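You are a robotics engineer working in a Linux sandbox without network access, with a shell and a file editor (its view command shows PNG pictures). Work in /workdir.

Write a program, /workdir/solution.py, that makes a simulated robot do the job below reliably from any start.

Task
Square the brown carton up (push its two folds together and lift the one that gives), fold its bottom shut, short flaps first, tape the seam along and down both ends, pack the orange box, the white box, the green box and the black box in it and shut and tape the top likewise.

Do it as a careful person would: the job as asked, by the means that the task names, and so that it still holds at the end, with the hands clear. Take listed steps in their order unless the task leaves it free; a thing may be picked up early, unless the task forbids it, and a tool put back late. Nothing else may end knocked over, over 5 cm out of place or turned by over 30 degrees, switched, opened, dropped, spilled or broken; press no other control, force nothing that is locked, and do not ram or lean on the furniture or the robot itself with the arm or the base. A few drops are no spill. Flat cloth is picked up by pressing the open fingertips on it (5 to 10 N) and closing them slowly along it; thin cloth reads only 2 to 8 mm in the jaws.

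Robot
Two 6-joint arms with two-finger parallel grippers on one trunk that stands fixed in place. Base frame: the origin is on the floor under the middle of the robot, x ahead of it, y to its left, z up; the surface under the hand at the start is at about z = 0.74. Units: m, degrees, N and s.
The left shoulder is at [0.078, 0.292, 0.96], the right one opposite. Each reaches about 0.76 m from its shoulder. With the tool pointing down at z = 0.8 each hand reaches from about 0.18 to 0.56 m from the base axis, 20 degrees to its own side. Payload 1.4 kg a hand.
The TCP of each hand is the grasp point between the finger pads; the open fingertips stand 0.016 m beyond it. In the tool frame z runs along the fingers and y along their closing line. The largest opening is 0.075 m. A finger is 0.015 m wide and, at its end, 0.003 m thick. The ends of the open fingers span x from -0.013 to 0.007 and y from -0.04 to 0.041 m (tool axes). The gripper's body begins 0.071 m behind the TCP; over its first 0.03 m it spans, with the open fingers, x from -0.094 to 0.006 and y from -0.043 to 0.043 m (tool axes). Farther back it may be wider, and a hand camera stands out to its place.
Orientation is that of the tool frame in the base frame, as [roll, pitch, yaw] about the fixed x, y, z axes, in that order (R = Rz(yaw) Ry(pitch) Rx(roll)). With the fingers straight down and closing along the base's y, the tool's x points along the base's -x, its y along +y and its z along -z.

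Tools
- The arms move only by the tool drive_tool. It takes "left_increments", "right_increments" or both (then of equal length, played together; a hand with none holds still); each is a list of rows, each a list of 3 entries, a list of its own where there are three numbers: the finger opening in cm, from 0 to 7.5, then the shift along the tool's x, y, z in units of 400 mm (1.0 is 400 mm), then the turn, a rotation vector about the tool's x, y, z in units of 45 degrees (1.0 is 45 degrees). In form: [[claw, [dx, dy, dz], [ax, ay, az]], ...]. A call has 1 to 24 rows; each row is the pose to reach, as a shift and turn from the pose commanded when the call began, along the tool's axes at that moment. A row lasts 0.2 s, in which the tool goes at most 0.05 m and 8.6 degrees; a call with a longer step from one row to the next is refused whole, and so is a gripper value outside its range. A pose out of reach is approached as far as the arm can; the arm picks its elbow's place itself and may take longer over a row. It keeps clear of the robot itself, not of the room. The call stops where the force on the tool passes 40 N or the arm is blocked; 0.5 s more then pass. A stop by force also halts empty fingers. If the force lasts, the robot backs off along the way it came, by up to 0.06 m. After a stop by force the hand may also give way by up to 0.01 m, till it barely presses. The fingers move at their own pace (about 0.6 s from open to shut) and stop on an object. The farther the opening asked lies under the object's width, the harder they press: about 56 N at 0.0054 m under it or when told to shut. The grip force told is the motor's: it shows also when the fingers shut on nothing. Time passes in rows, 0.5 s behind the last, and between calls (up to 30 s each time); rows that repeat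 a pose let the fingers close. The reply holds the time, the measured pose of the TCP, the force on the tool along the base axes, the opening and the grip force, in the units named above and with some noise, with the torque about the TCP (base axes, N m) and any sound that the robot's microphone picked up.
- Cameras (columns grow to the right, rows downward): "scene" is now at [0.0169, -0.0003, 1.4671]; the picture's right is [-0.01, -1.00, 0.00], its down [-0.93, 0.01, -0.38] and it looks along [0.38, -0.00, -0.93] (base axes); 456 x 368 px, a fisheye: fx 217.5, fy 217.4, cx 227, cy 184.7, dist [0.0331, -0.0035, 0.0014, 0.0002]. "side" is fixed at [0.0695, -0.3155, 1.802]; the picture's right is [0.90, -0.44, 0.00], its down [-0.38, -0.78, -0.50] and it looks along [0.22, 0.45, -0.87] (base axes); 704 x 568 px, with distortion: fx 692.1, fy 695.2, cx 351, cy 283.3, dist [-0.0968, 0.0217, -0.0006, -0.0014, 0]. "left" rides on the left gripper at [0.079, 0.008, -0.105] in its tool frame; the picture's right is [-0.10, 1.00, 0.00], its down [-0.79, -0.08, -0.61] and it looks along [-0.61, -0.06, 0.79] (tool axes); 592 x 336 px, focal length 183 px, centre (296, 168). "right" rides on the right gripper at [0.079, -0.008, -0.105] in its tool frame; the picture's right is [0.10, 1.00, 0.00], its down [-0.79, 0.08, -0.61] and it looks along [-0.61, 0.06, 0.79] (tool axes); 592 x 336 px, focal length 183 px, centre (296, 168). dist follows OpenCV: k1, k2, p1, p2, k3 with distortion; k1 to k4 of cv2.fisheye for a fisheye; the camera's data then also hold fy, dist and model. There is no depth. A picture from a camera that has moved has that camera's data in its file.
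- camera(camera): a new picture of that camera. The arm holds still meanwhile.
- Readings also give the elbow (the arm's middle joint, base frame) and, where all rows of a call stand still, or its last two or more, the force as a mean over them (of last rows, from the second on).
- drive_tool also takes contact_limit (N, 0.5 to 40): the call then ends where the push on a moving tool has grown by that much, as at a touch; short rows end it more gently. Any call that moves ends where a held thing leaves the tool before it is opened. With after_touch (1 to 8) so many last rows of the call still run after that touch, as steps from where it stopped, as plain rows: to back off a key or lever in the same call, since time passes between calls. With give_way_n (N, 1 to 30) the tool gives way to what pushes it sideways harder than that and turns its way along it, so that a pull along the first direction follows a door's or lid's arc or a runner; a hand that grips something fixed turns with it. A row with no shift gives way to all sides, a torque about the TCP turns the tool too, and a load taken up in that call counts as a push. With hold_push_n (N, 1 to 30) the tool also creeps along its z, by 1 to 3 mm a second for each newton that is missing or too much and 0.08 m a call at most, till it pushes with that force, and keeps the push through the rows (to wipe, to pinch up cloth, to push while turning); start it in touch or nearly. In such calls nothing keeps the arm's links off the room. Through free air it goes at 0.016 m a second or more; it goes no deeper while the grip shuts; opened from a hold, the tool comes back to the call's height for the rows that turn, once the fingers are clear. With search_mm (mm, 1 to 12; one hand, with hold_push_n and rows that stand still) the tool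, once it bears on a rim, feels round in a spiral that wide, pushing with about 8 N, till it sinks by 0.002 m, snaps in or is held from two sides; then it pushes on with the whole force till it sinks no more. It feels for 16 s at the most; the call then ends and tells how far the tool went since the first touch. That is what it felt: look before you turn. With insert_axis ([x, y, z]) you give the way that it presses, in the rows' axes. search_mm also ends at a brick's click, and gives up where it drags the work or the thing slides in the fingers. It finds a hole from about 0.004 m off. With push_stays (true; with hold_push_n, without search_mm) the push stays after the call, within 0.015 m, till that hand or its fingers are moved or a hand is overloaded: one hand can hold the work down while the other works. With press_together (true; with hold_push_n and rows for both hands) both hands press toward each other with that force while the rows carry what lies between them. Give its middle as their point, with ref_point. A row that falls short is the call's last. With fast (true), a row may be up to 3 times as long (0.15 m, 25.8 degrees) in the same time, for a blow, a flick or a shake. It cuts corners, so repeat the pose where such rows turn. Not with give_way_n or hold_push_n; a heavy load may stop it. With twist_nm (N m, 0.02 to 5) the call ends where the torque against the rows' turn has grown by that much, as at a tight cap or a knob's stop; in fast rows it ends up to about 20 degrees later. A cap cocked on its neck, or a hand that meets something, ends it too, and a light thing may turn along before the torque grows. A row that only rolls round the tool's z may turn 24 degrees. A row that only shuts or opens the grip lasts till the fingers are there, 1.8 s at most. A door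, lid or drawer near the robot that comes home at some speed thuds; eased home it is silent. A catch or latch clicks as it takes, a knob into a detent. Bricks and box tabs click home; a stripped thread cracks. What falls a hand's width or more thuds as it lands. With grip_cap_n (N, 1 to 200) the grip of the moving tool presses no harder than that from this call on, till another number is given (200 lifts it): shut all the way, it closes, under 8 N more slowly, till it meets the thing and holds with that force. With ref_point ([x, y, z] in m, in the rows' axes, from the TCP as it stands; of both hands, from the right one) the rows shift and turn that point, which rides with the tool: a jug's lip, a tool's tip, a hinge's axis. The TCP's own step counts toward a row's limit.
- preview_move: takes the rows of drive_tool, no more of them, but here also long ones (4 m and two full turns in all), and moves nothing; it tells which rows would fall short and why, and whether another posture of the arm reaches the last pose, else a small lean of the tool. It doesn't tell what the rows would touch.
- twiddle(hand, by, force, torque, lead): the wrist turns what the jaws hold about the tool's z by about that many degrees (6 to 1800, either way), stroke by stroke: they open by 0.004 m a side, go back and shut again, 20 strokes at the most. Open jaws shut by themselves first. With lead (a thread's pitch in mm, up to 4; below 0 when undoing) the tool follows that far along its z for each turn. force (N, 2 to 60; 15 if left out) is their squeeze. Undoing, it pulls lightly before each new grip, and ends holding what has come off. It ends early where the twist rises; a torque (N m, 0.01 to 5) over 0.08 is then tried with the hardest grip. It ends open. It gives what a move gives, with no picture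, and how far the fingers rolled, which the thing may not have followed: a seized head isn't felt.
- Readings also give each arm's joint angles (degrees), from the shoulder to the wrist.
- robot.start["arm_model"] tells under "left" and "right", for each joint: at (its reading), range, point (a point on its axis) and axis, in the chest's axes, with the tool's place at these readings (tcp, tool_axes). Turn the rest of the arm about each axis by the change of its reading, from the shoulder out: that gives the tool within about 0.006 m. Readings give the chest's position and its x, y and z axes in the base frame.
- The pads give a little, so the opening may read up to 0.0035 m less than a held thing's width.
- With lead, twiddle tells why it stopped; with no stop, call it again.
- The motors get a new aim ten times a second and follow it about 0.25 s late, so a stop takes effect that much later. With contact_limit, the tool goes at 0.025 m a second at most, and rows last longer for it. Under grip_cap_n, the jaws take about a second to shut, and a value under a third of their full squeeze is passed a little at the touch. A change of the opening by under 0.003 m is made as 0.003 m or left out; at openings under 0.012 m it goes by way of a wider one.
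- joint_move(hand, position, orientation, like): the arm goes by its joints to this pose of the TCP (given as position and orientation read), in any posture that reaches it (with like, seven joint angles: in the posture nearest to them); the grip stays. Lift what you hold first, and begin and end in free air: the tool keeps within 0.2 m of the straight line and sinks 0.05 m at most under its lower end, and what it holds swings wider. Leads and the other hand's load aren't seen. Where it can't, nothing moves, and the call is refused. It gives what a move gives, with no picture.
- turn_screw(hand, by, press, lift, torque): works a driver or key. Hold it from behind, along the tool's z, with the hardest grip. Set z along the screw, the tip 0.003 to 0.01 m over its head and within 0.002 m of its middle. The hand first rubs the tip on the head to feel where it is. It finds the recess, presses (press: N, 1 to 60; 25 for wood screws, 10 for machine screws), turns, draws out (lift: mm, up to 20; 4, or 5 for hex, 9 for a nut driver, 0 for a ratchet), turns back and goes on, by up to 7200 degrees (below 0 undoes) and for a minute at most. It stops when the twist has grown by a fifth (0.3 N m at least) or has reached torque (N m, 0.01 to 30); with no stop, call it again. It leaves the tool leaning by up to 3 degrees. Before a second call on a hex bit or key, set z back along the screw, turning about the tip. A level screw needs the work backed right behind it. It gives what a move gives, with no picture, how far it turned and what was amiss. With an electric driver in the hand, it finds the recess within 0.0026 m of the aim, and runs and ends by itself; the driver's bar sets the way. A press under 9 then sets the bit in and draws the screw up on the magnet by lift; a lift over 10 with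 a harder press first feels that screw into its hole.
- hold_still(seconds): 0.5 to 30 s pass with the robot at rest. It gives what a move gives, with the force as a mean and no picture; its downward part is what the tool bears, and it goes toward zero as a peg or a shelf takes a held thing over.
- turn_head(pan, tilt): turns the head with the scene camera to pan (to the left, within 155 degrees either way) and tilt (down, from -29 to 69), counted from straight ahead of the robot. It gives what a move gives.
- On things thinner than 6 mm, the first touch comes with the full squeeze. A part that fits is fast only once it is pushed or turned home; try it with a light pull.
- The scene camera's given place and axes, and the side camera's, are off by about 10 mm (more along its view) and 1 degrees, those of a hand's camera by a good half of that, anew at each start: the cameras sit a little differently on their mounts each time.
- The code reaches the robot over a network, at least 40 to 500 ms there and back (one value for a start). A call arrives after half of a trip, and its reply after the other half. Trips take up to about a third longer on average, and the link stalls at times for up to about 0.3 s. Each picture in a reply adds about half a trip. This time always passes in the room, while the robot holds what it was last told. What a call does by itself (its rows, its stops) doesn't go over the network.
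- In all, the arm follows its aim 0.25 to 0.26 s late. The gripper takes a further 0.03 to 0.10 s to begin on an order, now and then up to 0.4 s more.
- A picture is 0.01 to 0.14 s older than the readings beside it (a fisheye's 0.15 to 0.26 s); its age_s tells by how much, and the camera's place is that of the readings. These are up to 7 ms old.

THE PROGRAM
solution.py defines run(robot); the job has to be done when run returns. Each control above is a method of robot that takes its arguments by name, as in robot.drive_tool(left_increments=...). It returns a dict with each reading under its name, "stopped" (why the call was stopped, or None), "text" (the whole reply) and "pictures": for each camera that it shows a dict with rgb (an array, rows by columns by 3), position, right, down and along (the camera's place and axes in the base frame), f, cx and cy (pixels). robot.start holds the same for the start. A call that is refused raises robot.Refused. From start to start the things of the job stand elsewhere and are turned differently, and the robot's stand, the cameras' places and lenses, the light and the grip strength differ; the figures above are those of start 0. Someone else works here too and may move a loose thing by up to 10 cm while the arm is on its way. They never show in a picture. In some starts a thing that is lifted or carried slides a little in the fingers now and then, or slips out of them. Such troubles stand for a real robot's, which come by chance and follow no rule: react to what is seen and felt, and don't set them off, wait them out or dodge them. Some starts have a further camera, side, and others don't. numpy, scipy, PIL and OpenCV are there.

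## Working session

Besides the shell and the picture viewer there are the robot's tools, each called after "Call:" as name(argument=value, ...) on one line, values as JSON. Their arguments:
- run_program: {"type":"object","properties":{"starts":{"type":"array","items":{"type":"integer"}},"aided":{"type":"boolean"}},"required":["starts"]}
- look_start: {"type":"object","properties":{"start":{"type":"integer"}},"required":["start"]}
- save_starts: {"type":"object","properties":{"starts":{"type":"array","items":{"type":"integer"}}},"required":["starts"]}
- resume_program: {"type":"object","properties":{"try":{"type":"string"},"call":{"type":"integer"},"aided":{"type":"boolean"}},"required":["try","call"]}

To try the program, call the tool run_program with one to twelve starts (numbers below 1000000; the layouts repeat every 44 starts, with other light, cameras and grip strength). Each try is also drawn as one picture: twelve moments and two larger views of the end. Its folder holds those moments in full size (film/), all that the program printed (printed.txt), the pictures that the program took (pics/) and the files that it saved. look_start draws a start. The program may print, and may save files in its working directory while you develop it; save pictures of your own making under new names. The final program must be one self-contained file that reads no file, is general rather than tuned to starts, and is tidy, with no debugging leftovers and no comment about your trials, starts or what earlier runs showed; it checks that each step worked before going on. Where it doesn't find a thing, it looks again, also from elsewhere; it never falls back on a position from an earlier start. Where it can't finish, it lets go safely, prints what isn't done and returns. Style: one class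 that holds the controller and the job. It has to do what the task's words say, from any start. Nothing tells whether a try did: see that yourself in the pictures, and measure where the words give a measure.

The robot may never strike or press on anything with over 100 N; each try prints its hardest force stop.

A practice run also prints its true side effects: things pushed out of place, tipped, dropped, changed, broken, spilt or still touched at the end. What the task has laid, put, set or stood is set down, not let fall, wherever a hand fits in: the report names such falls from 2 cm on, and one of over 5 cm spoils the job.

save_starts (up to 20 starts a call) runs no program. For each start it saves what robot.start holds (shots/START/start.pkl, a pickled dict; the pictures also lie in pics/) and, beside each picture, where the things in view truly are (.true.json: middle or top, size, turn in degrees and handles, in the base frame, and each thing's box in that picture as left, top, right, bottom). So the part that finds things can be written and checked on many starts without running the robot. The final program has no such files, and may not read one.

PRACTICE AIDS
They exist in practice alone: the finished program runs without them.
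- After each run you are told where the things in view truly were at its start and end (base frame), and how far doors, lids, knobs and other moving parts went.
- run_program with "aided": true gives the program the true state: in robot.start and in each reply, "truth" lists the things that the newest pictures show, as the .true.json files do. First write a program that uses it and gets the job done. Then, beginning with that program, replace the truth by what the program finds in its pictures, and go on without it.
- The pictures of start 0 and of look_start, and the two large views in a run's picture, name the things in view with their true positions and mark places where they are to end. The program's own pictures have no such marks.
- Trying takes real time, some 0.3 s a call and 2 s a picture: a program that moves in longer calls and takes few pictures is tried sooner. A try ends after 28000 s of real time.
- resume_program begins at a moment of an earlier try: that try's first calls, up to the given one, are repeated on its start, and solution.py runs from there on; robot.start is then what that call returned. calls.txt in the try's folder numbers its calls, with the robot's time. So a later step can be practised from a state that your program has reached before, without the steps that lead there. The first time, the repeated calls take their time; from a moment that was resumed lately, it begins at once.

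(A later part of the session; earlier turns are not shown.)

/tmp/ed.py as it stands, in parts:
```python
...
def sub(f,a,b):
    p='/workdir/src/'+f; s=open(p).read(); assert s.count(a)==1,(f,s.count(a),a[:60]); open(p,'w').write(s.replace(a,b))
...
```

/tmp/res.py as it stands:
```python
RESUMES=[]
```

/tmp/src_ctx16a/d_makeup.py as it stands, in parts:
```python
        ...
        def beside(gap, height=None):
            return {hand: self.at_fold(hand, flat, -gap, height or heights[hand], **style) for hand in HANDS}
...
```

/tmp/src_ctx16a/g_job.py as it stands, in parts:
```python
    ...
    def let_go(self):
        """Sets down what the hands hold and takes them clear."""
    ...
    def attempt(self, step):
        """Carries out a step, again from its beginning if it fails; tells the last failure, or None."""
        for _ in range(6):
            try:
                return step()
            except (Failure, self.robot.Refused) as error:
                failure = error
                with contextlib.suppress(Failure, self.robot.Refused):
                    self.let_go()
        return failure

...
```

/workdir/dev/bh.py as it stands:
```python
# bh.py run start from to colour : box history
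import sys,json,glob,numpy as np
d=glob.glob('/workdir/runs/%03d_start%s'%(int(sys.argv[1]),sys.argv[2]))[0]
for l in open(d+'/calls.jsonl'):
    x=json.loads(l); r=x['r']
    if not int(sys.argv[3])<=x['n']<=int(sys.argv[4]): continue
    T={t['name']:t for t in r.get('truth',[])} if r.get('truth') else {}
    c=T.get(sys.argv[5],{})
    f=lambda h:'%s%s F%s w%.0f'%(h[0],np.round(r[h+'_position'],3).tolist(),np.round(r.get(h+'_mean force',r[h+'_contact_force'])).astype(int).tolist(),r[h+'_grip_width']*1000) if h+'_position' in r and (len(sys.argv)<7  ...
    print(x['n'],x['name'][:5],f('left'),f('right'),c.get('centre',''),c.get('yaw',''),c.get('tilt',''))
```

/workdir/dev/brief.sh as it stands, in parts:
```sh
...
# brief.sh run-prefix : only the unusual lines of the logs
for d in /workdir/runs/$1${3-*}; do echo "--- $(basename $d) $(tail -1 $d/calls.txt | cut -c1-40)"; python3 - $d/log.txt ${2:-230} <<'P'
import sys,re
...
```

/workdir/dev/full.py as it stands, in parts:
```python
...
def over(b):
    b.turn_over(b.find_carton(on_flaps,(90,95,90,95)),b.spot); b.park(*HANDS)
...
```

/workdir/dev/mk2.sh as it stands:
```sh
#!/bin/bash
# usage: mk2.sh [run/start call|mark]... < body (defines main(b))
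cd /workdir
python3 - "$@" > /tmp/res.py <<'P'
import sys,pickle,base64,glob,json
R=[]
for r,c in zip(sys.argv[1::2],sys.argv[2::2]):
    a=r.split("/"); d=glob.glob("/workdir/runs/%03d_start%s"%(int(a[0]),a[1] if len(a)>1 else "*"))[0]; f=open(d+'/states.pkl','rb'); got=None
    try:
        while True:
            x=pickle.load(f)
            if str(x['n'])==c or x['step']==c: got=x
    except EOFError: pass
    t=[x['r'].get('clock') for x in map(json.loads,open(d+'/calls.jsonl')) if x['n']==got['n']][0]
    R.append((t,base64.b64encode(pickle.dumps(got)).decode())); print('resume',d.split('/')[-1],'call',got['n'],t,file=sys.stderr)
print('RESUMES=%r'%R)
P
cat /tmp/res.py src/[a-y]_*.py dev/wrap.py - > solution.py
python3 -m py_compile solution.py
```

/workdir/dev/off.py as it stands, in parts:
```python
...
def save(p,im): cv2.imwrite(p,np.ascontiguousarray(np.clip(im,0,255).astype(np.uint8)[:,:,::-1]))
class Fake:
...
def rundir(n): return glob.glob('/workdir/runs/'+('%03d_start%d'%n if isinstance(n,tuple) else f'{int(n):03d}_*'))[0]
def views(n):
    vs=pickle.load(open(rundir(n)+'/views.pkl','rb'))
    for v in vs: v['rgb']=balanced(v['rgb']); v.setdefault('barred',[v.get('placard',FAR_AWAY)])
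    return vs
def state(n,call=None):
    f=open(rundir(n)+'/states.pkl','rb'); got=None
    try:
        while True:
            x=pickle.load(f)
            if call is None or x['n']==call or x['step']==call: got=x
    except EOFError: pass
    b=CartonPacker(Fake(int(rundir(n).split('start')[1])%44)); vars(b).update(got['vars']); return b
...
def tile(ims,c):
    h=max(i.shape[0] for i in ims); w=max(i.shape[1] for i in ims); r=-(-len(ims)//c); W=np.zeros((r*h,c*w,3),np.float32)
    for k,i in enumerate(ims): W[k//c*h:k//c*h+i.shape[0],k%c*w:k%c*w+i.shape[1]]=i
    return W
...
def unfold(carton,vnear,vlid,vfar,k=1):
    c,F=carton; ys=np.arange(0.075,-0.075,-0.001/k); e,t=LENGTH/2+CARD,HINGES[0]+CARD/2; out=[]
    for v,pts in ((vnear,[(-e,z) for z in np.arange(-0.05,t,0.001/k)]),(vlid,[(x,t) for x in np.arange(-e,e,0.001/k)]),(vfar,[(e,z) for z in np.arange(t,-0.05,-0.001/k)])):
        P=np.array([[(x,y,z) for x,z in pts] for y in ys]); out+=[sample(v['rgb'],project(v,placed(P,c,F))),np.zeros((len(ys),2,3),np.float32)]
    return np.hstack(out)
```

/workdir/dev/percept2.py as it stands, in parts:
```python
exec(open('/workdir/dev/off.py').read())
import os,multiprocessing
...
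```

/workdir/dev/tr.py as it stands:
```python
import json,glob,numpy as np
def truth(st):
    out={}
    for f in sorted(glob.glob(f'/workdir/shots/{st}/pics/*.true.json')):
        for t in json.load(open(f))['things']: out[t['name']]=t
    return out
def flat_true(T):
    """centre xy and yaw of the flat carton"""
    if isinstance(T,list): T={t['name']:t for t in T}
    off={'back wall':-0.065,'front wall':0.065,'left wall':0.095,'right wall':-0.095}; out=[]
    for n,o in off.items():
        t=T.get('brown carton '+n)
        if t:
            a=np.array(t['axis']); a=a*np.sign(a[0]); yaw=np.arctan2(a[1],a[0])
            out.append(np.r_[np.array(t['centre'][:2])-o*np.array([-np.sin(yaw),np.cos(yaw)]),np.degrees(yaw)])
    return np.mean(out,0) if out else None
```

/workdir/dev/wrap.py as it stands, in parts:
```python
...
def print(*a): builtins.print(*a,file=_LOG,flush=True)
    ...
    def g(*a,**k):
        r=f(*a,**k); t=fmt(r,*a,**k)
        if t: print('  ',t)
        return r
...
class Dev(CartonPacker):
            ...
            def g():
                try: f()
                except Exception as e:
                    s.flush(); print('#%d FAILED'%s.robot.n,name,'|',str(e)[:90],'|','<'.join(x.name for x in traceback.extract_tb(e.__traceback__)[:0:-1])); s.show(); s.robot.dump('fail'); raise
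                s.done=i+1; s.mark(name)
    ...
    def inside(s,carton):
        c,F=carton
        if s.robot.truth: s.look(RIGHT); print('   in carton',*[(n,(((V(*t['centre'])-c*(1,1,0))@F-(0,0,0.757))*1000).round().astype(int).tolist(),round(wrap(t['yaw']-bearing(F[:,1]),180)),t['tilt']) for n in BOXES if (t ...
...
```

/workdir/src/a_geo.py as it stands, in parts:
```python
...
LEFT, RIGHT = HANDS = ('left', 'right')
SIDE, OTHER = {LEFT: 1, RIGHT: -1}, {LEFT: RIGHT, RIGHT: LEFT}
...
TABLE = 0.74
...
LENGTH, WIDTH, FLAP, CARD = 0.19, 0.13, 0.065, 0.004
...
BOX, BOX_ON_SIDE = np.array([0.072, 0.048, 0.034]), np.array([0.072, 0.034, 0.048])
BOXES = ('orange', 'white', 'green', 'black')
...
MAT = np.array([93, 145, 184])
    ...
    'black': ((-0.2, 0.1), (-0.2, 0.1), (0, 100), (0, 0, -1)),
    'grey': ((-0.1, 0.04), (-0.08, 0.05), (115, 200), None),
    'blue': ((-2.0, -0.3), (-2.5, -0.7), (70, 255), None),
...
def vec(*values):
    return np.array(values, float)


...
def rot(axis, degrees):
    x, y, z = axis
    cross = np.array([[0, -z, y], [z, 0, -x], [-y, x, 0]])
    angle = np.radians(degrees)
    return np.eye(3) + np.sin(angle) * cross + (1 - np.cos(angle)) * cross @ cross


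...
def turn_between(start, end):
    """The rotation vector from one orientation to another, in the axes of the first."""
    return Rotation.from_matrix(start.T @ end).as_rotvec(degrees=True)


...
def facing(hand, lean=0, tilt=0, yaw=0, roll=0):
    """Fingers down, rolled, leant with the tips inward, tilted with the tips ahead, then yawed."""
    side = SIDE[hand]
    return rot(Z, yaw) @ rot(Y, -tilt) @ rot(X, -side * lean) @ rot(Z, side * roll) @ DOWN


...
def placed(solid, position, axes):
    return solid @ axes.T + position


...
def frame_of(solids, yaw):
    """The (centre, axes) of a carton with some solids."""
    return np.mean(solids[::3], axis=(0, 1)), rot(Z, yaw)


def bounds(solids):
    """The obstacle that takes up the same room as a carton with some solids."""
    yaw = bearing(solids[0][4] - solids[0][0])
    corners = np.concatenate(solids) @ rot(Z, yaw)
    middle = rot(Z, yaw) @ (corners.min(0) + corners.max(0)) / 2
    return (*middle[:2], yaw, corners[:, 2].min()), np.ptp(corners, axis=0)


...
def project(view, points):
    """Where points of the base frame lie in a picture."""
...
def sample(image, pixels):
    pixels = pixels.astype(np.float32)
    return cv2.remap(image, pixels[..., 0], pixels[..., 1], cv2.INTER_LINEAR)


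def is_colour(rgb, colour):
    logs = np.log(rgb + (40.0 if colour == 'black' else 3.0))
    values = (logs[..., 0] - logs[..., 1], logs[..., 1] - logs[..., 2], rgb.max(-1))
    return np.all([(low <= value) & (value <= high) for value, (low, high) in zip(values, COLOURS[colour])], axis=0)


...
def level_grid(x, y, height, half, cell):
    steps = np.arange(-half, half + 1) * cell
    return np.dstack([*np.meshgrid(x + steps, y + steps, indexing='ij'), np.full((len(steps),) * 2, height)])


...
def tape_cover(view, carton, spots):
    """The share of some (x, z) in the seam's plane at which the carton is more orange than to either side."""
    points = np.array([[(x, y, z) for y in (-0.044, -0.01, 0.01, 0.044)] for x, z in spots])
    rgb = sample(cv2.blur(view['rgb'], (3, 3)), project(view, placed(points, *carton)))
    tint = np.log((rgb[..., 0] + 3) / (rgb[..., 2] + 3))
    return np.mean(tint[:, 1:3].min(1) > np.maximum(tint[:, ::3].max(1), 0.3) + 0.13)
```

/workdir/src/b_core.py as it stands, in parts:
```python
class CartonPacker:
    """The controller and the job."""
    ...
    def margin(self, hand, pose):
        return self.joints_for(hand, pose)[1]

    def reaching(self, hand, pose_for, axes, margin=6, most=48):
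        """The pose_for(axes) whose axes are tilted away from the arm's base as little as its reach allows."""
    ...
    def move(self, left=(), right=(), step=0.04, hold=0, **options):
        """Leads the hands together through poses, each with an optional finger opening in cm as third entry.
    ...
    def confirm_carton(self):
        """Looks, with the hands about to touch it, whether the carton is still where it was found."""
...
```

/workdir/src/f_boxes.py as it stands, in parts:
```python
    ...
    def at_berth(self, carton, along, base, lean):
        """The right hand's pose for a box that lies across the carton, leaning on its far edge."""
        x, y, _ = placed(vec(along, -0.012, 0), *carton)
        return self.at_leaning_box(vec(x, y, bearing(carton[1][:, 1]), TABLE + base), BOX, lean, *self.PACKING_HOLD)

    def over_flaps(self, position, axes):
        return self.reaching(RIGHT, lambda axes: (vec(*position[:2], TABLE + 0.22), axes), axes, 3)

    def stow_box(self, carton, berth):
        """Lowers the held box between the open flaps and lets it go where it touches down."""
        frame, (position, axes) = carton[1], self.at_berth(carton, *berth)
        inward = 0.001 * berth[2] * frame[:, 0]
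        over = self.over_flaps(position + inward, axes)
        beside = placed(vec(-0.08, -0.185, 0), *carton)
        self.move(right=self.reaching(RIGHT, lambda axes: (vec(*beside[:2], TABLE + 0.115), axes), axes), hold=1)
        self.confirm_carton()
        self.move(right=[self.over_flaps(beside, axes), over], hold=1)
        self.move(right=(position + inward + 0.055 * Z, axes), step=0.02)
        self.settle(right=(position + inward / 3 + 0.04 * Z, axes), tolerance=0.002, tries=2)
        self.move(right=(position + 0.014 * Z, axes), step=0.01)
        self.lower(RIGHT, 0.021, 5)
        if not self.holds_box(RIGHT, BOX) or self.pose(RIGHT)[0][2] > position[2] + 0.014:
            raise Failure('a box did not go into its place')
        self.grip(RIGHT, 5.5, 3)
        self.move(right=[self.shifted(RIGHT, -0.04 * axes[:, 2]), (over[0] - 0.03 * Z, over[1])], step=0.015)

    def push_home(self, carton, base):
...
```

View /tmp/t.png

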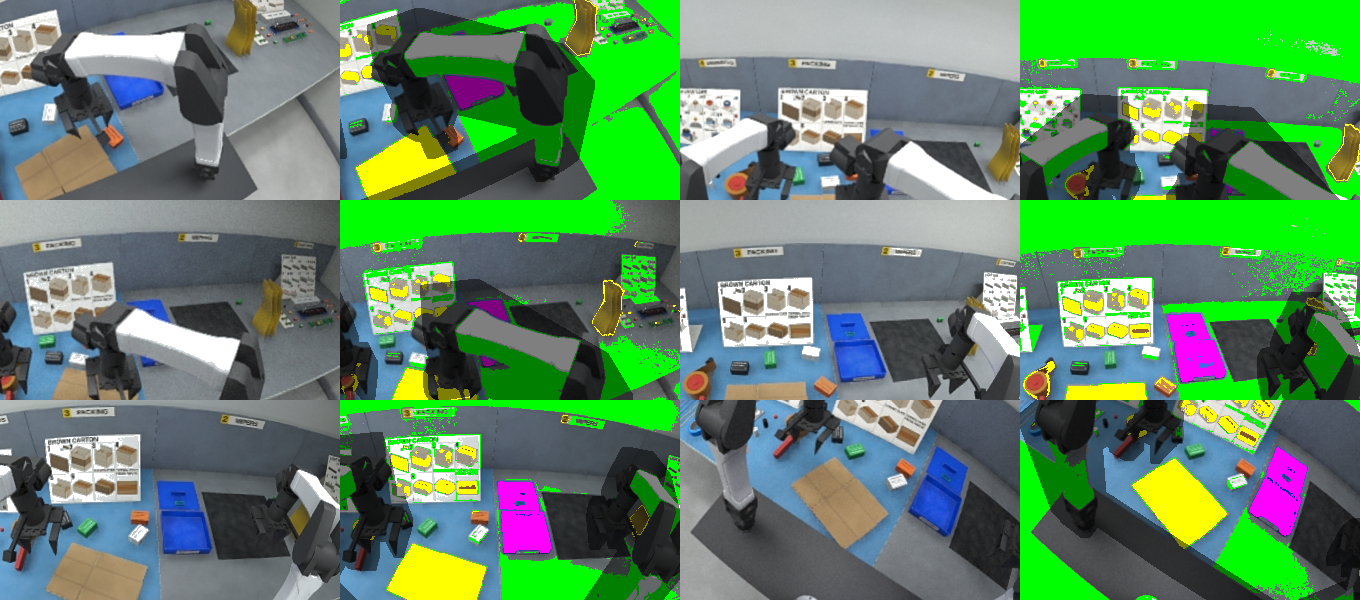

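```bash
cd /workdir; python3 - <<'E'
exec(open('/workdir/dev/ed.py').read())
sub('a_geo.py',"'grey': ((-0.1, 0.04), (-0.08, 0.05), (115, 200), None)","'grey': ((-0.14, 0.06), (-0.1, 0.07), (78, 210), None)")
E
cat > /tmp/a6.py <<'E'
exec(open('/workdir/dev/off.py').read())
ims=[]
for r in [(86,s) for s in (110,96,94,112,117,102,90,92,93,95)]+[(81,s) for s in (3,19,38,20,44,45,48,69,72)]:
    vs=[v for v in views(r) if 'inside' in v['why']]
    out=[]
    for c,berth in zip(BOXES,CartonPacker.BERTHS):
        b=state(r,c); prev=BOXES[BOXES.index(c)-1] if c!='orange' else 'over'
        n0=[int(l.split()[4]) for l in open(rundir(r)+'/log.txt',errors='ignore') if l.startswith('== MARK '+prev+' ')][0]
        v=[v for v in vs if v['n']>n0][0]
        cen,F=frame_of(b.solids,bounds(b.solids)[0][2])
        pts=placed(level_grid(berth[0]*0.9,-0.012,0,5,0.004)*(1,1.5,1),vec(*cen[:2],TABLE+berth[1]+BOX[2]),F)
        px=project(v,pts); rgb=sample(v['rgb'],px); inside=(px[...,1]>0)
        out.append('%s %.2f/%.2f'%(c[0],is_colour(rgb,c)[inside].mean(),inside.mean()))
        if r[1] in (110,96,3):
            im=v['rgb'].copy()
            for p in px.reshape(-1,2): cv2.circle(im,tuple(p.round().astype(int)),1,(255,0,255),-1)
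            ims.append(im[:200,130:460])
    print(r,out)
save('/tmp/t.png',tile(ims,4))
E
python3 /tmp/a6.py
```

```text
(86, 110) ['o 0.09/1.00', 'w 0.00/1.00', 'g 0.41/1.00', 'b 0.50/1.00']
(86, 96) ['o 0.37/1.00', 'w 0.00/1.00', 'g 0.55/1.00', 'b 0.46/1.00']
(86, 94) ['o 0.23/1.00', 'w 0.00/1.00', 'g 0.50/1.00', 'b 0.51/1.00']
(86, 112) ['o 0.27/1.00', 'w 0.00/1.00', 'g 0.52/1.00', 'b 0.46/1.00']
(86, 117) ['o 0.17/1.00', 'w 0.00/1.00', 'g 0.52/1.00', 'b 0.54/1.00']
(86, 102) ['o 0.27/1.00', 'w 0.00/1.00', 'g 0.51/1.00', 'b 0.46/1.00']
(86, 90) ['o 0.27/1.00', 'w 0.00/1.00', 'g 0.51/1.00', 'b 0.49/1.00']
(86, 92) ['o 0.18/1.00', 'w 0.00/1.00', 'g 0.44/1.00', 'b 0.46/1.00']
(86, 93) ['o 0.17/1.00', 'w 0.00/1.00', 'g 0.48/1.00', 'b 0.48/1.00']
(86, 95) ['o 0.27/1.00', 'w 0.02/1.00', 'g 0.49/1.00', 'b 0.45/1.00']
(81, 3) ['o 0.37/1.00', 'w 0.00/1.00', 'g 0.58/1.00', 'b 0.59/1.00']
(81, 19) ['o 0.43/1.00', 'w 0.00/1.00', 'g 0.60/1.00', 'b 0.50/1.00']
(81, 38) ['o 0.23/1.00', 'w 0.01/1.00', 'g 0.47/1.00', 'b 0.43/1.00']
(81, 20) ['o 0.36/1.00', 'w 0.01/1.00', 'g 0.60/1.00', 'b 0.52/1.00']
(81, 44) ['o 0.45/1.00', 'w 0.00/1.00', 'g 0.57/1.00', 'b 0.65/1.00']
(81, 45) ['o 0.36/1.00', 'w 0.00/1.00', 'g 0.48/1.00', 'b 0.43/1.00']
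(81, 48) ['o 0.33/1.00', 'w 0.00/1.00', 'g 0.54/1.00', 'b 0.55/1.00']
(81, 69) ['o 0.38/1.00', 'w 0.03/1.00', 'g 0.57/1.00', 'b 0.47/1.00']
(81, 72) ['o 0.26/1.00', 'w 0.00/1.00', 'g 0.59/1.00', 'b 0.47/1.00']
```

View /tmp/t.png

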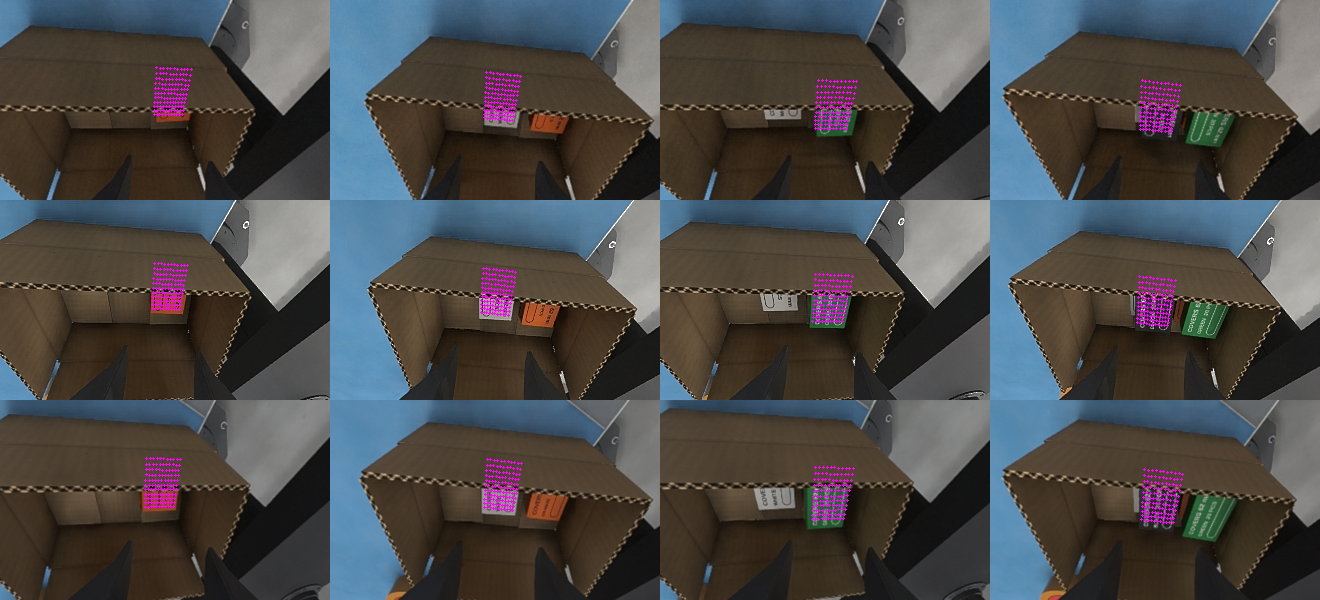

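```bash
cd /workdir; python3 - <<'E'
exec(open('/workdir/dev/ed.py').read())
sub('f_boxes.py',"vec(*position[:2], TABLE + 0.22), axes), axes, 3)","vec(*position[:2], TABLE + 0.24), axes), axes, 3)")
sub('f_boxes.py',"""        self.move(right=self.reaching(RIGHT, lambda axes: (vec(*beside[:2], TABLE + 0.115), axes), axes), hold=1)
        self.confirm_carton()
        self.move(right=[self.over_flaps(beside, axes), over], hold=1)
""","""        self.move(right=self.reaching(RIGHT, lambda axes: (vec(*beside[:2], TABLE + 0.115), axes), axes), hold=1)
        self.move(right=[self.over_flaps(beside, axes), over], hold=2)
        self.confirm_carton()
""")
sub('f_boxes.py',"""(over[0] - 0.03 * Z, over[1])], step=0.015)
""","""(over[0] - 0.05 * Z, over[1])], step=0.015, hold=1)
        self.confirm_carton()
""")
E
sed -n '/MARK top/,$p' runs/086_start90/log.txt | cut -c1-700 | grep -v "shift\|gunfit"; sed -n '/MARK stood/,/MARK bottom/p' runs/086_start117/log.txt | cut -c1-250
```

```text
== MARK top call 531 t=990
   carton [ 0.385 -0.034 23.892  2.716] 0.98 {'upper': (52, 95, 52, 95)}
   carton [ 0.386 -0.034 23.823  2.85 ] 0.82 {'upper': (90, 95, 90, 95)}
   confirm [ 0. -0. -0.] [82 81]
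   bear right 0 [-3.  2. 12.]
   carton [ 0.386 -0.035 23.58   2.649] 0.96 {'upper': (90, 95, 90, 95)}
   gun left [-1.  1. -4.] [-2.  2. -3.]
   slip [ 0.  -0.1  0. ]
   gun left [-1.  1. -4.] [-2.  2. -3.]
== MARK held call 552 t=1021
   bear right 0 [-2. -0. 11.]
   tape -109,-2,4/-3,-4 -106,-3,4/-7,-3* -105,-8,18/-6,-8* -105,-5,29/-5,-5* -105,0,36/-6,-6 -97,-7,54/-3,-4* -80,-4,59/1,-1 -80,4,57/0,3* -78,5,56/-2,2 -71,4,56/-1,1 -61,1,56/-2,4* -48,1,56/-1,2 -33,0,56/-2,2* -14,0,55/-3,2* 7,0,55/-2,4* 36,-1,55/-2,1* 58,-1,55/-3,1* 80,-3,55/-3,2* 85,-2,55/-4,2 90,-1,55/-3,1 95,-1,55/-3,0 112,3,42/-3,-4 115,-2,34/-3,-3 108,1,34/3,-4 105,2,32/2,-5* 105,2,26/5,-2 104,0,19/5,-2* 104,-1,13/5,0! press 8.4
== MARK down call 590 t=1076
   cut 1 snap
   carton [ 0.387 -0.034 23.61   2.791] 0.84 {'upper': (90, 95, 90, 95)}
   cover 1.00
   cover 1.00
   cover 0.75
#613 FAILED tape2 | the tape does not cover the seam and both ends | inspect_tape<tape_seam
#613  l[0.178 0.534 0.999] F[1. 2. 0.] r[ 0.163 -0.522  0.995] F[-0. -0. -1.]  [0.358, 0.024, 0.787] 24.0 90
   carton [ 0.387 -0.034 23.625  3.893] 0.84 {'upper': (52, 95, 52, 95)}
   carton [ 0.387 -0.034 23.575  2.632] 0.86 {'upper': (90, 95, 90, 95)}
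   confirm [ 0. -0.  0.] [83 76]
   bear right 0 [-1. -3. 15.]
   carton [ 0.387 -0.035 23.524  2.865] 0.95 {'upper': (90, 95, 90, 95)}
   gun left [-0.  1. -2.] [-1.  1. -2.]
   slip [ 0. -0.  0.]
   gun left [-0.  1. -2.] [-2.  2. -2.]
== MARK held call 666 t=1199
   bear right 0 [ 2. -1. 13.]
   tape -110,-1,3/-2,-4 -106,-1,3/-6,-5* -105,-7,17/-5,-8* -105,-5,28/-4,-7* -105,-2,37/-6,-7 -98,-4,52/-4,-3* -86,-6,59/0,-4 -80,4,56/0,2* -77,3,56/-2,2 -74,3,56/-2,1 -62,1,56/-2,4* -50,1,56/-2,4 -36,0,56/-1,2* -15,-1,56/-3,2* 7,0,56/-3,0* 29,-1,55/-3,4* 56,-1,56/-3,2* 81,0,55/-3,2* 85,1,56/-3,1 89,1,56/-4,2 95,1,55/-3,2 99,0,55/-3,2 117,1,43/-3,-4 115,-3,35/-3,-3 108,0,33/4,-4 105,1,33/6,-4* 105,2,28/5,-3 105,1,18/4,-3* 104,0,14/4,2! press 8.2
== MARK down call 706 t=1256
   cut 1 snap
   carton [ 0.387 -0.034 23.64   2.689] 0.85 {'upper': (90, 95, 90, 95)}
   cover 1.00
   cover 1.00
   cover 0.88
== MARK tape2 call 729 t=1303
== MARK home call 757 t=1351
The carton is packed, and shut and taped at both ends.
== MARK stood call 213 t=389
   carton [ 0.395 -0.039 25.029  4.254] 0.83 {'upper': (0, 0, 0, 0)}
   carton [ 0.398 -0.038 24.61   2.612] 0.58 {'upper': (0, 58, 0, 58)}
   carton [ 0.398 -0.038 24.658  2.617] 0.59 {'upper': (0, 95, 0, 95)}
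   confirm [-0.  1. -1.] [49 37]
#220 STOPPED stopped in row 20 (right hand): the force on the tool passed its limit at 42 N (the readings are from after th
#220 FAILED bottom | stopped in row 20 (right hand): the force on the tool passed its limit at 42 N (the readin | play<play<move<follow<push_short_flaps<push_short_flaps<fold_short_flaps<fold_bottom
#220  l[0.44  0.002 0.904] F[5. 0. 7.] r[ 0.332 -0.046  0.903] F[-6. -4. 15.] backB=-12 frontB=-6 frontT=5 leftB=80 right wall=94 rightB=75 [0.364, 0.022, 0.851] -157.0 90
   carton [ 0.397 -0.038 21.784  0.364] 0.00 {'upper': (0, 0, 0, 0)}
   carton [ 0.396 -0.038 21.327  0.443] 0.60 {'upper': (0, 58, 0, 58)}
   carton [ 0.397 -0.037 21.228  0.123] 0.65 {'upper': (0, 95, 0, 95)}
   confirm [-1.  1. -1.] [61 37]
#243 short backB=-12 leftB=166 right wall=91 rightB=164 [0.369, 0.022, 0.851] -158.0 90
   carton [ 0.393 -0.042 18.864  0.321] 0.68 {'upper': (0, 95, 0, 95)}
   confirm [-0.  0. -0.] [77 53]
   carton [ 0.382 -0.041 24.336  2.03 ] 0.70 {'upper': (0, 95, 0, 95)}
   confirm [ 0. -0. -0.] [82 57]
#268 long l[ 0.383 -0.024  0.903] F[-0.  0.  5.] r[ 0.421 -0.106  0.936] F[0. 0. 1.] backB=2 frontB=84 frontT=3 leftB=97 right wall=91 rightB=96 [0.351, 0.021, 0.851] -157.0 90
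   bear left -1.0 [ 0. -1. 12.]
#277 long l[ 0.38  -0.019  0.893] F[ 1. -0. 11.] r[ 0.393 -0.053  0.9  ] F[2. 1. 4.] backB=89 frontB=91 frontT=6 leftB=97 right wall=91 rightB=100 [0.349, 0.025, 0.851] -157.0 90
== MARK bottom call 281 t=521
```

```bash
cd /workdir; cat > dev/tapes.py <<'E'
exec(open('/workdir/dev/off.py').read())
run=int(sys.argv[1]); rows=[]
for s in sys.argv[2:]:
    r=(run,int(s)); vs=[v for v in views(r) if 'inspect_tape' in v['why']]
    ims=[]
    for i,v in enumerate(vs):
        if v['camera']=='left' and i+1<len(vs) and vs[i+1]['camera']=='right':
            b=state(r,vs[i+1]['n']); carton=frame_of(b.solids,bounds(b.solids)[0][2])
            im=unfold(carton,vs[i+1],vs[i-1],v)[35:115]; im=np.ascontiguousarray(im)
            for x in (99-20,99-40,99+2+198+2+20,99+2+198+2+40): im[:6,x]=255
            cv2.putText(im,s,(2,76),0,0.4,(255,255,0),1); ims.append(im)
    rows.append(np.hstack(ims[:3]))
save('/tmp/t.png',tile(rows,1))
E
python3 dev/tapes.py 86 110 96 94 112 117 102 90 92 93 95
```

```text
(no output)
```

View /tmp/t.png

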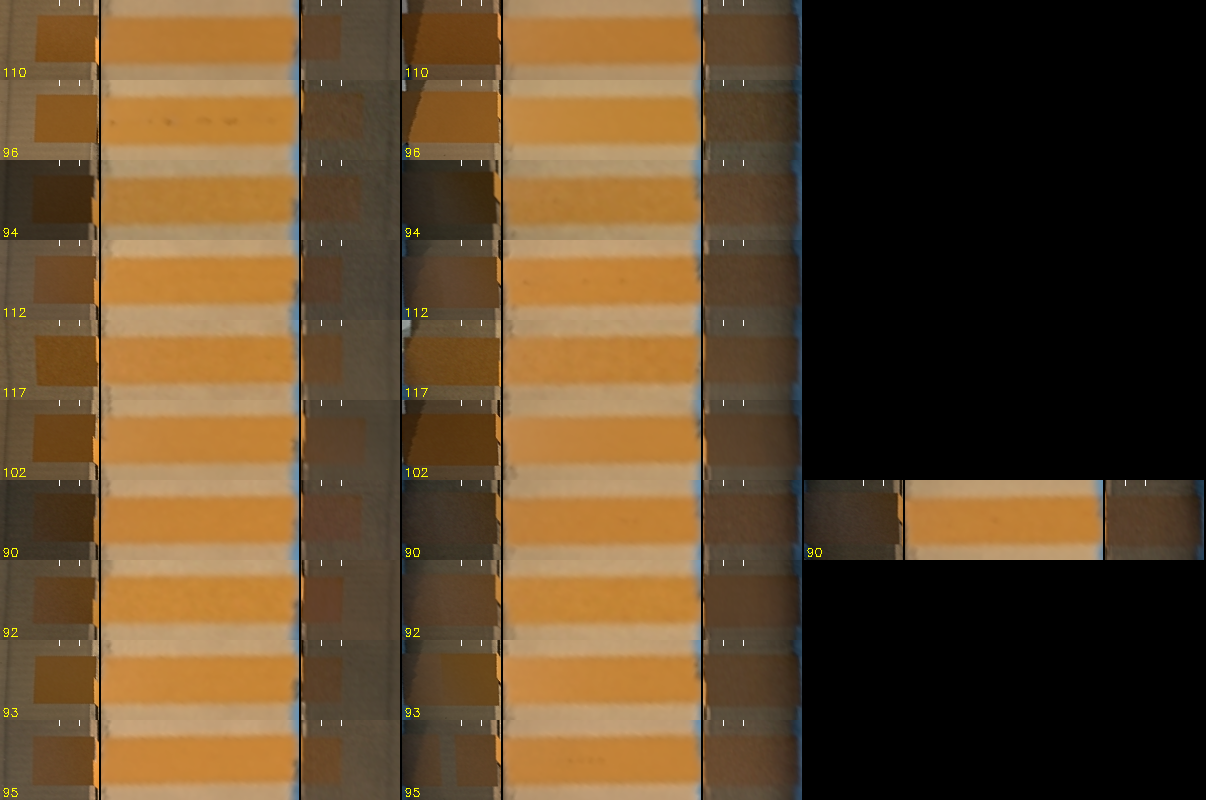

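```bash
cd /workdir; cat > /tmp/a7.py <<'E'
exec(open('/workdir/dev/off.py').read())
res=[]
for r in [(86,s) for s in (110,96,94,112,117,102,90,92,93,95)]+[(81,s) for s in (3,19,38,20,44,45,48,69,72)]:
    vs=[v for v in views(r) if 'inspect_tape' in v['why'] and v['camera']!='scene']
    for v in vs:
        b=state(r,v['n']); carton=frame_of(b.solids,bounds(b.solids)[0][2]); end=LENGTH/2+CARD
        spots=[(SIDE[v['camera']]*end,z) for z in np.linspace(0.036,0.014,8)]
        points = np.array([[(x, y, z) for y in (-0.044, -0.01, 0.01, 0.044)] for x, z in spots])
        o=[]
        for k in (3,7):
            rgb = sample(cv2.blur(v['rgb'], (k, k)), project(v, placed(points, *carton)))
            tint = np.log((rgb[..., 0] + 3) / (rgb[..., 2] + 3))
            o+=[np.sort(tint[:,1:3].min(1)-tint[:,::3].max(1))[1],np.sort(tint[:,1:3].min(1))[1]]
        res.append((np.round(o,2).tolist(),r,v['camera'],np.round(tint.mean(0),2).tolist(),rgb.mean((0,1)).round()))
for k in (2,3):
    res.sort(key=lambda x:x[0][k]); print()
    for x in res[:6]: print(x)
E
python3 /tmp/a7.py
```

```text
([-0.029999999329447746, 0.4099999964237213, -0.019999999552965164, 0.4099999964237213], (81, 38), 'right', [0.41999998688697815, 0.41999998688697815, 0.41999998688697815, 0.4399999976158142], array([84., 72., 54.], dtype=float32))
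([-0.019999999552965164, 0.38999998569488525, -0.009999999776482582, 0.38999998569488525], (81, 38), 'left', [0.38999998569488525, 0.38999998569488525, 0.4000000059604645, 0.4000000059604645], array([86., 75., 57.], dtype=float32))
([-0.019999999552965164, 0.38999998569488525, -0.009999999776482582, 0.4000000059604645], (81, 38), 'left', [0.38999998569488525, 0.4000000059604645, 0.4099999964237213, 0.4099999964237213], array([86., 74., 56.], dtype=float32))
([-0.019999999552965164, 0.49000000953674316, -0.009999999776482582, 0.5], (81, 38), 'right', [0.5, 0.5, 0.5, 0.5], array([98., 81., 58.], dtype=float32))
([-0.029999999329447746, 0.36000001430511475, -0.009999999776482582, 0.36000001430511475], (81, 38), 'left', [0.3700000047683716, 0.38999998569488525, 0.38999998569488525, 0.36000001430511475], array([87., 76., 59.], dtype=float32))
([-0.0, 0.5099999904632568, -0.0, 0.5199999809265137], (81, 38), 'right', [0.5199999809265137, 0.5299999713897705, 0.5199999809265137, 0.5199999809265137], array([104.,  85.,  61.], dtype=float32))

([-0.029999999329447746, 0.36000001430511475, -0.009999999776482582, 0.36000001430511475], (81, 38), 'left', [0.3700000047683716, 0.38999998569488525, 0.38999998569488525, 0.36000001430511475], array([87., 76., 59.], dtype=float32))
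([-0.019999999552965164, 0.38999998569488525, -0.009999999776482582, 0.38999998569488525], (81, 38), 'left', [0.38999998569488525, 0.38999998569488525, 0.4000000059604645, 0.4000000059604645], array([86., 75., 57.], dtype=float32))
([-0.019999999552965164, 0.38999998569488525, -0.009999999776482582, 0.4000000059604645], (81, 38), 'left', [0.38999998569488525, 0.4000000059604645, 0.4099999964237213, 0.4099999964237213], array([86., 74., 56.], dtype=float32))
([-0.029999999329447746, 0.4099999964237213, -0.019999999552965164, 0.4099999964237213], (81, 38), 'right', [0.41999998688697815, 0.41999998688697815, 0.41999998688697815, 0.4399999976158142], array([84., 72., 54.], dtype=float32))
([-0.019999999552965164, 0.49000000953674316, -0.009999999776482582, 0.5], (81, 38), 'right', [0.5, 0.5, 0.5, 0.5], array([98., 81., 58.], dtype=float32))
([-0.0, 0.5099999904632568, -0.0, 0.5199999809265137], (81, 38), 'right', [0.5199999809265137, 0.5299999713897705, 0.5199999809265137, 0.5199999809265137], array([104.,  85.,  61.], dtype=float32))
```

```bash
cd /workdir; sed -n '/MARK bottom/,$p' runs/081_start38/log.txt | cut -c1-420 | grep -v "shift\|gunfit\|carton \[\|confirm\|pick\|in carton" | head -60; sed -i 's/for x in res\[:6\]: print(x)/for x in [x for x in res if x[0][2]>0.02][:7]: print(np.round(x[0],2),x[1],x[2],np.round(x[3],2),x[4])/' /tmp/a7.py; python3 /tmp/a7.py
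```

```text
== MARK bottom call 312 t=588
   bear right 0 [-1.  1. 13.]
   gun left [-0. -4.  0.] [-1. -2. -0.]
   gun left [-6. -2. -5.] [-6. -3.  1.]
   gun left [-16.  -2.  -2.] [-14.  -3.  19.]
== MARK held call 349 t=649
   bear right 0 [-3. -1. 13.]
   tape -116,0,5/-4,-4 -112,-2,5/-7,-5 -110,-8,18/-3,-6 -106,-5,32/-4,-7 -76,-6,46/0,-5 -66,1,51/0,-7 -76,2,50/0,-5 -86,10,45/0,-1 -84,7,43/-1,0 -74,3,43/-1,3 -62,1,43/-3,2 -50,0,43/-2,1 -40,0,44/-2,1 -21,-1,44/-2,3 -15,5,46/-5,1 -8,12,47/-9,0 0,15,48/-11,0 65,-16,45/-4,4 77,-12,46/0,1 85,-7,46/1,1 107,1,31/-1,-2 114,-10,25/-4,-4 99,-2,21/5,-6 93,3,22/7,-5 93,2,21/3,-3 92,1,16/3,-2 93,0,11/4,-3 press 11.3
== MARK down call 387 t=703
   cut 5 
   cover 0.00
   cover 0.00
   cover 0.00
#413 FAILED tape1 | the tape does not cover the seam and both ends | inspect_tape<tape_seam
#413  l[0.172 0.515 0.996] F[2. 1. 1.] r[ 0.166 -0.515  0.988] F[ 1.  0. -1.]  [0.37, 0.02, 0.851] -157.0 90
   bear right 0 [-3.  0. 12.]
   gun left [ 1. -3. -0.] [ 0. -2. -0.]
#444 STOPPED stopped in row 8 (left hand): the held thing left the tool; the commanded pose is now the measured one
#444 FAILED tape1 | stopped in row 8 (left hand): the held thing left the tool; the commanded pose is now the  | play<play<move<carry_gun<tape_seam
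#444  l[0.476 0.272 0.903] F[-2.  0.  0.] r[0.443 0.004 0.903] F[-1. -0.  4.] backB=83 frontB=86 frontT=3 leftB=97 right wall=91 rightB=96 [0.372, 0.017, 0.851] -157.0 90
#454 right hand out of reach,  row 1 (row 1: joint 4 at its end (1 is at the shoulder); short by 0.008 m and 3.0 degrees)
   bear right -0.9 [-1.  1. 11.]
   gun left [ 3. -3.  0.] [ 2. -2. -0.]
   gun left [-4. -3. -2.] [-5. -2. -1.]
   gun left [-11.  -3.  -2.] [-10.  -2.  16.]
== MARK held call 495 t=866
   bear right 0 [ 2. -1. 11.]
   tape -115,0,3/-3,-3 -109,-3,5/-6,-4 -106,-7,19/-5,-7 -105,-3,29/-5,-6 -104,-2,40/-5,-6 -70,-2,51/1,-6 -77,0,52/0,-6 -83,10,47/-1,0 -80,5,47/-2,2 -71,3,47/-1,2 -62,0,47/-1,2 -49,0,47/-2,3 -40,-1,47/-3,3 -16,0,48/-1,0 -12,5,49/-4,3 -5,9,49/-8,1 44,-4,49/-3,2 80,-8,49/-3,2 85,-5,49/-2,2 90,-3,49/-3,1 105,4,35/-2,-4 113,-8,27/-4,-3 102,-1,23/5,-5 98,2,23/5,-6 97,2,20/5,-4 97,2,14/3,-3 97,1,10/3,-2 press 9.6
== MARK down call 533 t=920
   cut 5 
   cover 0.00
   cover 0.00
   cover 0.00
#559 FAILED tape1 | the tape does not cover the seam and both ends | inspect_tape<tape_seam
#559  l[0.173 0.517 0.997] F[1. 1. 1.] r[ 0.162 -0.514  0.988] F[ 1. -0. -2.]  [0.371, 0.013, 0.851] -155.0 90
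   bear right -1.3 [ 1.  1. 11.]
   gun left [ 1. -4.  0.] [ 0. -3.  0.]
   gun left [-5. -3. -2.] [-6. -2.  0.]
   gun left [-5. -3. -2.] [-6. -2.  0.]
== MARK held call 595 t=1016
   bear right -0.9 [ 1. -1. 11.]
   tape -113,0,2/-3,-5 -109,-2,3/-5,-3* -107,-8,16/-5,-6* -105,-5,27/-5,-8 -104,-2,36/-5,-6* -102,-1,44/-4,-6 -103,1,47/-4,-6 -101,-1,53/-2,-4 -84,-4,58/-1,-4 -82,7,52/0,0* -80,5,52/-1,3 -71,2,52/-2,3 -60,2,52/-1,4* -48,0,53/-2,3* -34,0,53/-2,0* -17,1,53/-2,2* 4,-1,53/-2,4* 35,-4,54/-3,0* 59,-1,54/-4,1* 81,-1,55/-3,3* 83,-1,55/-5,2 90,0,55/-4,2 108,2,41/-2,-3 115,-5,33/-3,-4 103,1,32/3,-2 100,2,32/7,-5 99,3,25/5,-3* 
== MARK down call 636 t=1073
   cut 2 rip, snap
   cover 1.00
   cover 1.00
   cover 1.00
== MARK tape1 call 659 t=1119
   cover 1.00
   cover 0.00
== MARK over call 681 t=1166
== MARK orange call 717 t=1223
== MARK white call 747 t=1269
== MARK green call 783 t=1325
== MARK black call 812 t=1369
#823 short frontB=90 leftB=90 leftT=90 right wall=91 rightB=93 rightT=166 [0.356, 0.022, 0.787] 24.0 90
   bear right -6.4 [ 0. -2. 14.]
#835 long l[ 0.384 -0.023  0.842] F[-0. -1.  6.] r[ 0.338 -0.081  0.822] F[ 0.  1. 10.] backB=90 frontB=90 frontT=79 leftB=90 leftT=104 right wall=91 rightT=98 [0.358, 0.022, 0.787] 23.0 90
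   bear left -2.7 [ 0. -0. 12.]
#846 long l[ 0.378 -0.017  0.829] F[ 1.  1. 13.] r[ 0.391 -0.049  0.843] F[1. 0. 4.] backB=90 backT=81 frontB=90 frontT=90 leftT=90 right wall=91 rightB=93 rightT=98 [0.358, 0.022, 0.787] 23.0 90

[0.13 0.57 0.14 0.58] (86, 90) right [0.43 0.67 0.74 0.36] [66. 54. 37.]
[0.14 0.58 0.14 0.59] (86, 90) right [0.43 0.67 0.75 0.37] [66. 52. 37.]
[0.21 0.58 0.19 0.57] (81, 69) right [0.37 0.69 0.81 0.39] [81. 65. 45.]
[0.19 0.65 0.2  0.64] (81, 48) right [0.45 0.68 0.74 0.42] [74. 59. 41.]
[0.24 0.65 0.23 0.64] (86, 90) left [0.37 0.65 0.69 0.41] [89. 68. 51.]
[0.26 0.62 0.26 0.62] (81, 38) left [0.35 0.63 0.66 0.35] [89. 72. 53.]
[0.26 0.76 0.27 0.77] (86, 92) left [0.48 0.79 0.84 0.5 ] [92. 68. 47.]

[0.21 0.58 0.19 0.57] (81, 69) right [0.37 0.69 0.81 0.39] [81. 65. 45.]
[0.13 0.57 0.14 0.58] (86, 90) right [0.43 0.67 0.74 0.36] [66. 54. 37.]
[0.26 0.57 0.27 0.58] (81, 69) left [0.32 0.6  0.61 0.31] [86. 71. 53.]
[0.14 0.58 0.14 0.59] (86, 90) right [0.43 0.67 0.75 0.37] [66. 52. 37.]
[0.26 0.62 0.26 0.62] (81, 38) left [0.35 0.63 0.66 0.35] [89. 72. 53.]
[0.28 0.62 0.29 0.62] (86, 96) left [0.32 0.63 0.64 0.31] [84. 71. 52.]
[0.26 0.62 0.28 0.63] (81, 20) left [0.36 0.64 0.66 0.35] [81. 66. 48.]
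```

```bash
cd /workdir; python3 - <<'E'
exec(open('/workdir/dev/ed.py').read())
sub('a_geo.py',"0.3) + 0.13)","0.3) + 0.08)")
E
for d in runs/08[16]_*; do echo -n "$d: "; sed -n '/MARK stood/,/ short /p' $d/log.txt | grep -a "upper': (0, 0, 0, 0)\| short \|STOP" | sed 's/.*carton \[ *[^ ]* *[^ ]* *[^ ]* *\([^]]*\)\].*/\1/; s/.*right wall=\([0-9]*\).*/wall \1/; s/.*left wall=\([0-9]*\).*/wall \1/' | cut -c1-30| tr '\n' '|'; echo; done; grep -a "  slip" runs/086_*/log.txt | awk '{print $3,$4,$5,$6}' | tr '\n' ' '
```

```text
runs/081_start19: -1.715|wall 86|
runs/081_start20: -2.468|wall 88|
runs/081_start22: 
runs/081_start3: -1.335|wall 86|
runs/081_start38: 4.583|-4.341|wall 86|
runs/081_start44: -0.885|wall 87|
runs/081_start45: -1.098|wall 88|
runs/081_start48: 2.538|wall 91|
runs/081_start69: -3.054|wall 87|
runs/081_start72: -0.474|wall 88|
runs/081_start8: 
runs/081_start81: -1.899|wall 89|
runs/086_start102: 0.114|wall 87|
runs/086_start110: -0.999|wall 90|
runs/086_start112: 1.118|wall 87|
runs/086_start117: 4.254|#220 STOPPED stopped in row 20|0.364|wall 91|
runs/086_start125: -2.232|wall 88|
runs/086_start90: 3.444|wall 89|
runs/086_start92: -0.784|wall 87|
runs/086_start93: -2.232|wall 87|
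runs/086_start94: 3.844|wall 88|
runs/086_start95: 1.756|wall 88|
runs/086_start96: -1.977|wall 87|
runs/086_start99: 
[-0.3 -1.1 -0.3]  [ 0. -0.2 -0.1] [-0. -0.2 -0.1]  [-0.3 -1.3 -0.5]  [-0.1 -0.9 -0.4]  [-0.2 -0.9 -0.4]  [-0.2 -1.3 -0.7]  [-0.4 -1.5 -0.8]  [-0.2 -0.9 -0.4]  [ 0.8 -3.3 3.4] [ 0.1 -0.1 0. [ 0. -0.1 0. [ 0. -0. 0.] [-0.2 -1. -0.3]  [-0. -0.1 -0. ] [-0.3 -1.1 -0.5]  [-0.1 -0.8 -0.4]  [-7.4 -0.6 -0.9]  [ 0. 0. -0.] [ 0. -0. -0.] [-0. -0.5 -0.2]  [ 0. -0.5 -0.2] [-0. -0.9 -0.5]  
```

```bash
cd /workdir; grep -a "MARK\|FAILED\|STOPPED" runs/074_start4/log.txt | cut -c1-170 | head -30; python3 dev/bh.py 74 4 528 536 "red tape gun" l
```

```text
== MARK calibrated call 35 t=77
== MARK stock call 39 t=77
#120 STOPPED stopped in row 8 (right hand): the held thing left the tool; the commanded pose is now the measured one
#168 STOPPED stopped in row 8 (right hand): the held thing left the tool; the commanded pose is now the measured one
== MARK lined call 189 t=370
== MARK squared call 231 t=476
== MARK stood call 244 t=508
== MARK bottom call 280 t=599
== MARK held call 314 t=668
== MARK down call 356 t=739
#383 FAILED tape1 | the tape does not cover the seam and both ends | inspect_tape<tape_seam
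== MARK held call 425 t=873
== MARK down call 464 t=940
#491 FAILED tape1 | the tape does not cover the seam and both ends | inspect_tape<tape_seam
#533 STOPPED stopped in row 5 (left hand): the held thing left the tool; the commanded pose is now the measured one
#533 FAILED tape1 | stopped in row 5 (left hand): the held thing left the tool; the commanded pose is now the  | play<play<swing<tape_seam
#552 FAILED tape1 | right hand out of reach, approached as far as the arm can | play<play<swing<viewpoints<seek<find_gun<shift_gun<tape_seam
528 drive l[0.413, 0.461, 0.764] F[2, 1, 0] w60  [0.409, 0.369, 0.769] -106.0 0
529 drive l[0.413, 0.462, 0.765] F[0, 0, -2] w60  [0.409, 0.369, 0.769] -106.0 0
530 drive l[0.415, 0.461, 0.768] F[2, 1, -2] w60  [0.409, 0.369, 0.769] -106.0 0
531 drive l[0.415, 0.463, 0.767] F[-3, -2, 1] w22  [0.408, 0.369, 0.769] -106.0 0
532 drive l[0.421, 0.464, 0.963] F[0, 0, -6] w22  [0.414, 0.373, 0.958] -106.0 3
533 drive l[0.471, 0.342, 1.013] F[0, 0, 0] w0    
534 drive l[0.471, 0.342, 1.013] F[1, 0, 0] w0    
535 drive l[0.467, 0.344, 1.03] F[0, 0, 0] w0    
536 drive l[0.469, 0.344, 1.063] F[-4, -1, -2] w0    
```

```bash
cd /workdir; python3 - <<'E'
exec(open('/workdir/dev/ed.py').read())
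sub('g_job.py',"""        for _ in range(6):
            try:
                return step()
            except (Failure, self.robot.Refused) as error:
                failure = error
                with contextlib.suppress(Failure, self.robot.Refused):
                    self.let_go()
""","""        mishaps = Failure, self.robot.Refused, ValueError, IndexError, cv2.error
        for _ in range(6):
            try:
                return step()
            except mishaps as error:
                failure = error
                with contextlib.suppress(*mishaps):
                    self.let_go()
""")
E
cat > /tmp/a8.py <<'E'
exec(open('/workdir/dev/off.py').read())
import os
done={3,19,38,20,0,1,4,25,28,8,22,37,6,24,11,29,14,2,5,7}
o=[]
for st in sorted(int(x) for x in os.listdir('/workdir/shots')):
    if st%44 in done or st<44: continue
    raw=Fake(st).start['pictures']['scene']['rgb']; mat=raw[is_colour(raw,'mat')]; g=MAT/np.median(mat,0)
    o.append('%d(%d):%.2f/%.2f'%(st,st%44,g.mean(),g[0]/g[2]))
print(' '.join(o))
for r in ((86,110),(86,96),(86,125),(81,3),(81,19),(86,90)):
    b=state(r,'stock'); print([round(b.margin(h,(vec(0.32, 0.2 * SIDE[h], 1.01), facing(h, 0, 16, -25 * SIDE[h]))),1) for h in HANDS],end=' ')
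    c=(vec(*b.spot[:2],0.787),rot(Z,b.spot[2]))
    for berth in b.BERTHS:
        p,ax=b.at_berth(c,*berth); ov=b.over_flaps(p,ax); be=b.over_flaps(placed(vec(-0.08, -0.185, 0), *c),ax)
        print('| %.0f %.0f, %.0f %.0f'%(np.linalg.norm(turn_between(ax,ov[1])),b.margin(RIGHT,ov),np.linalg.norm(turn_between(ax,be[1])),b.margin(RIGHT,be)),end='')
    print()
E
python3 /tmp/a8.py
```

```text
1000(32):0.88/1.02 1001(33):1.03/1.10 1002(34):0.91/1.08 1003(35):0.91/0.92 1004(36):0.89/0.91 1007(39):0.81/1.10 1008(40):0.91/0.95 1009(41):0.87/0.95 1010(42):1.06/1.14 1011(43):0.89/0.85 1021(9):1.02/0.95 1022(10):0.86/0.95 1024(12):1.04/1.08 1025(13):0.92/1.04 1027(15):0.99/1.04 1028(16):1.12/1.04 1029(17):0.86/0.98 1030(18):0.94/0.92 1033(21):1.02/0.95 1035(23):0.87/0.99 1038(26):0.87/0.98 1039(27):1.02/1.04 1042(30):1.02/1.12 1043(31):1.00/0.94 1044(32):0.79/0.93 1045(33):1.18/1.06 1046(34):0.88/1.10 1047(35):0.90/0.99 1048(36):1.07/0.92 1051(39):1.09/1.01 1052(40):0.96/1.00 1053(41):0.86/0.93 1054(42):0.86/0.97 1055(43):0.84/0.98
[np.float64(19.1), np.float64(19.2)] | 14 5, 14 3| 0 4, 0 6| 14 3, 16 4| 0 6, 0 6
[np.float64(22.8), np.float64(20.8)] | 14 5, 14 4| 0 4, 0 8| 14 4, 16 5| 0 5, 0 8
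[np.float64(19.7), np.float64(21.0)] | 10 3, 12 4| 0 9, 0 9| 12 5, 14 5| 0 10, 0 9
[np.float64(21.4), np.float64(24.5)] | 10 5, 10 4| 0 10, 0 13| 10 4, 10 3| 0 11, 0 13
[np.float64(17.2), np.float64(21.4)] | 12 4, 14 5| 0 7, 0 8| 12 3, 14 4| 0 8, 0 8
[np.float64(20.5), np.float64(21.6)] | 12 3, 14 5| 0 4, 0 9| 14 5, 14 4| 0 6, 0 9
```

```bash
cd /workdir; cp -r src /tmp/src_ctx16b; dev/mk2.sh < /dev/null
```

```text
(no output)
```

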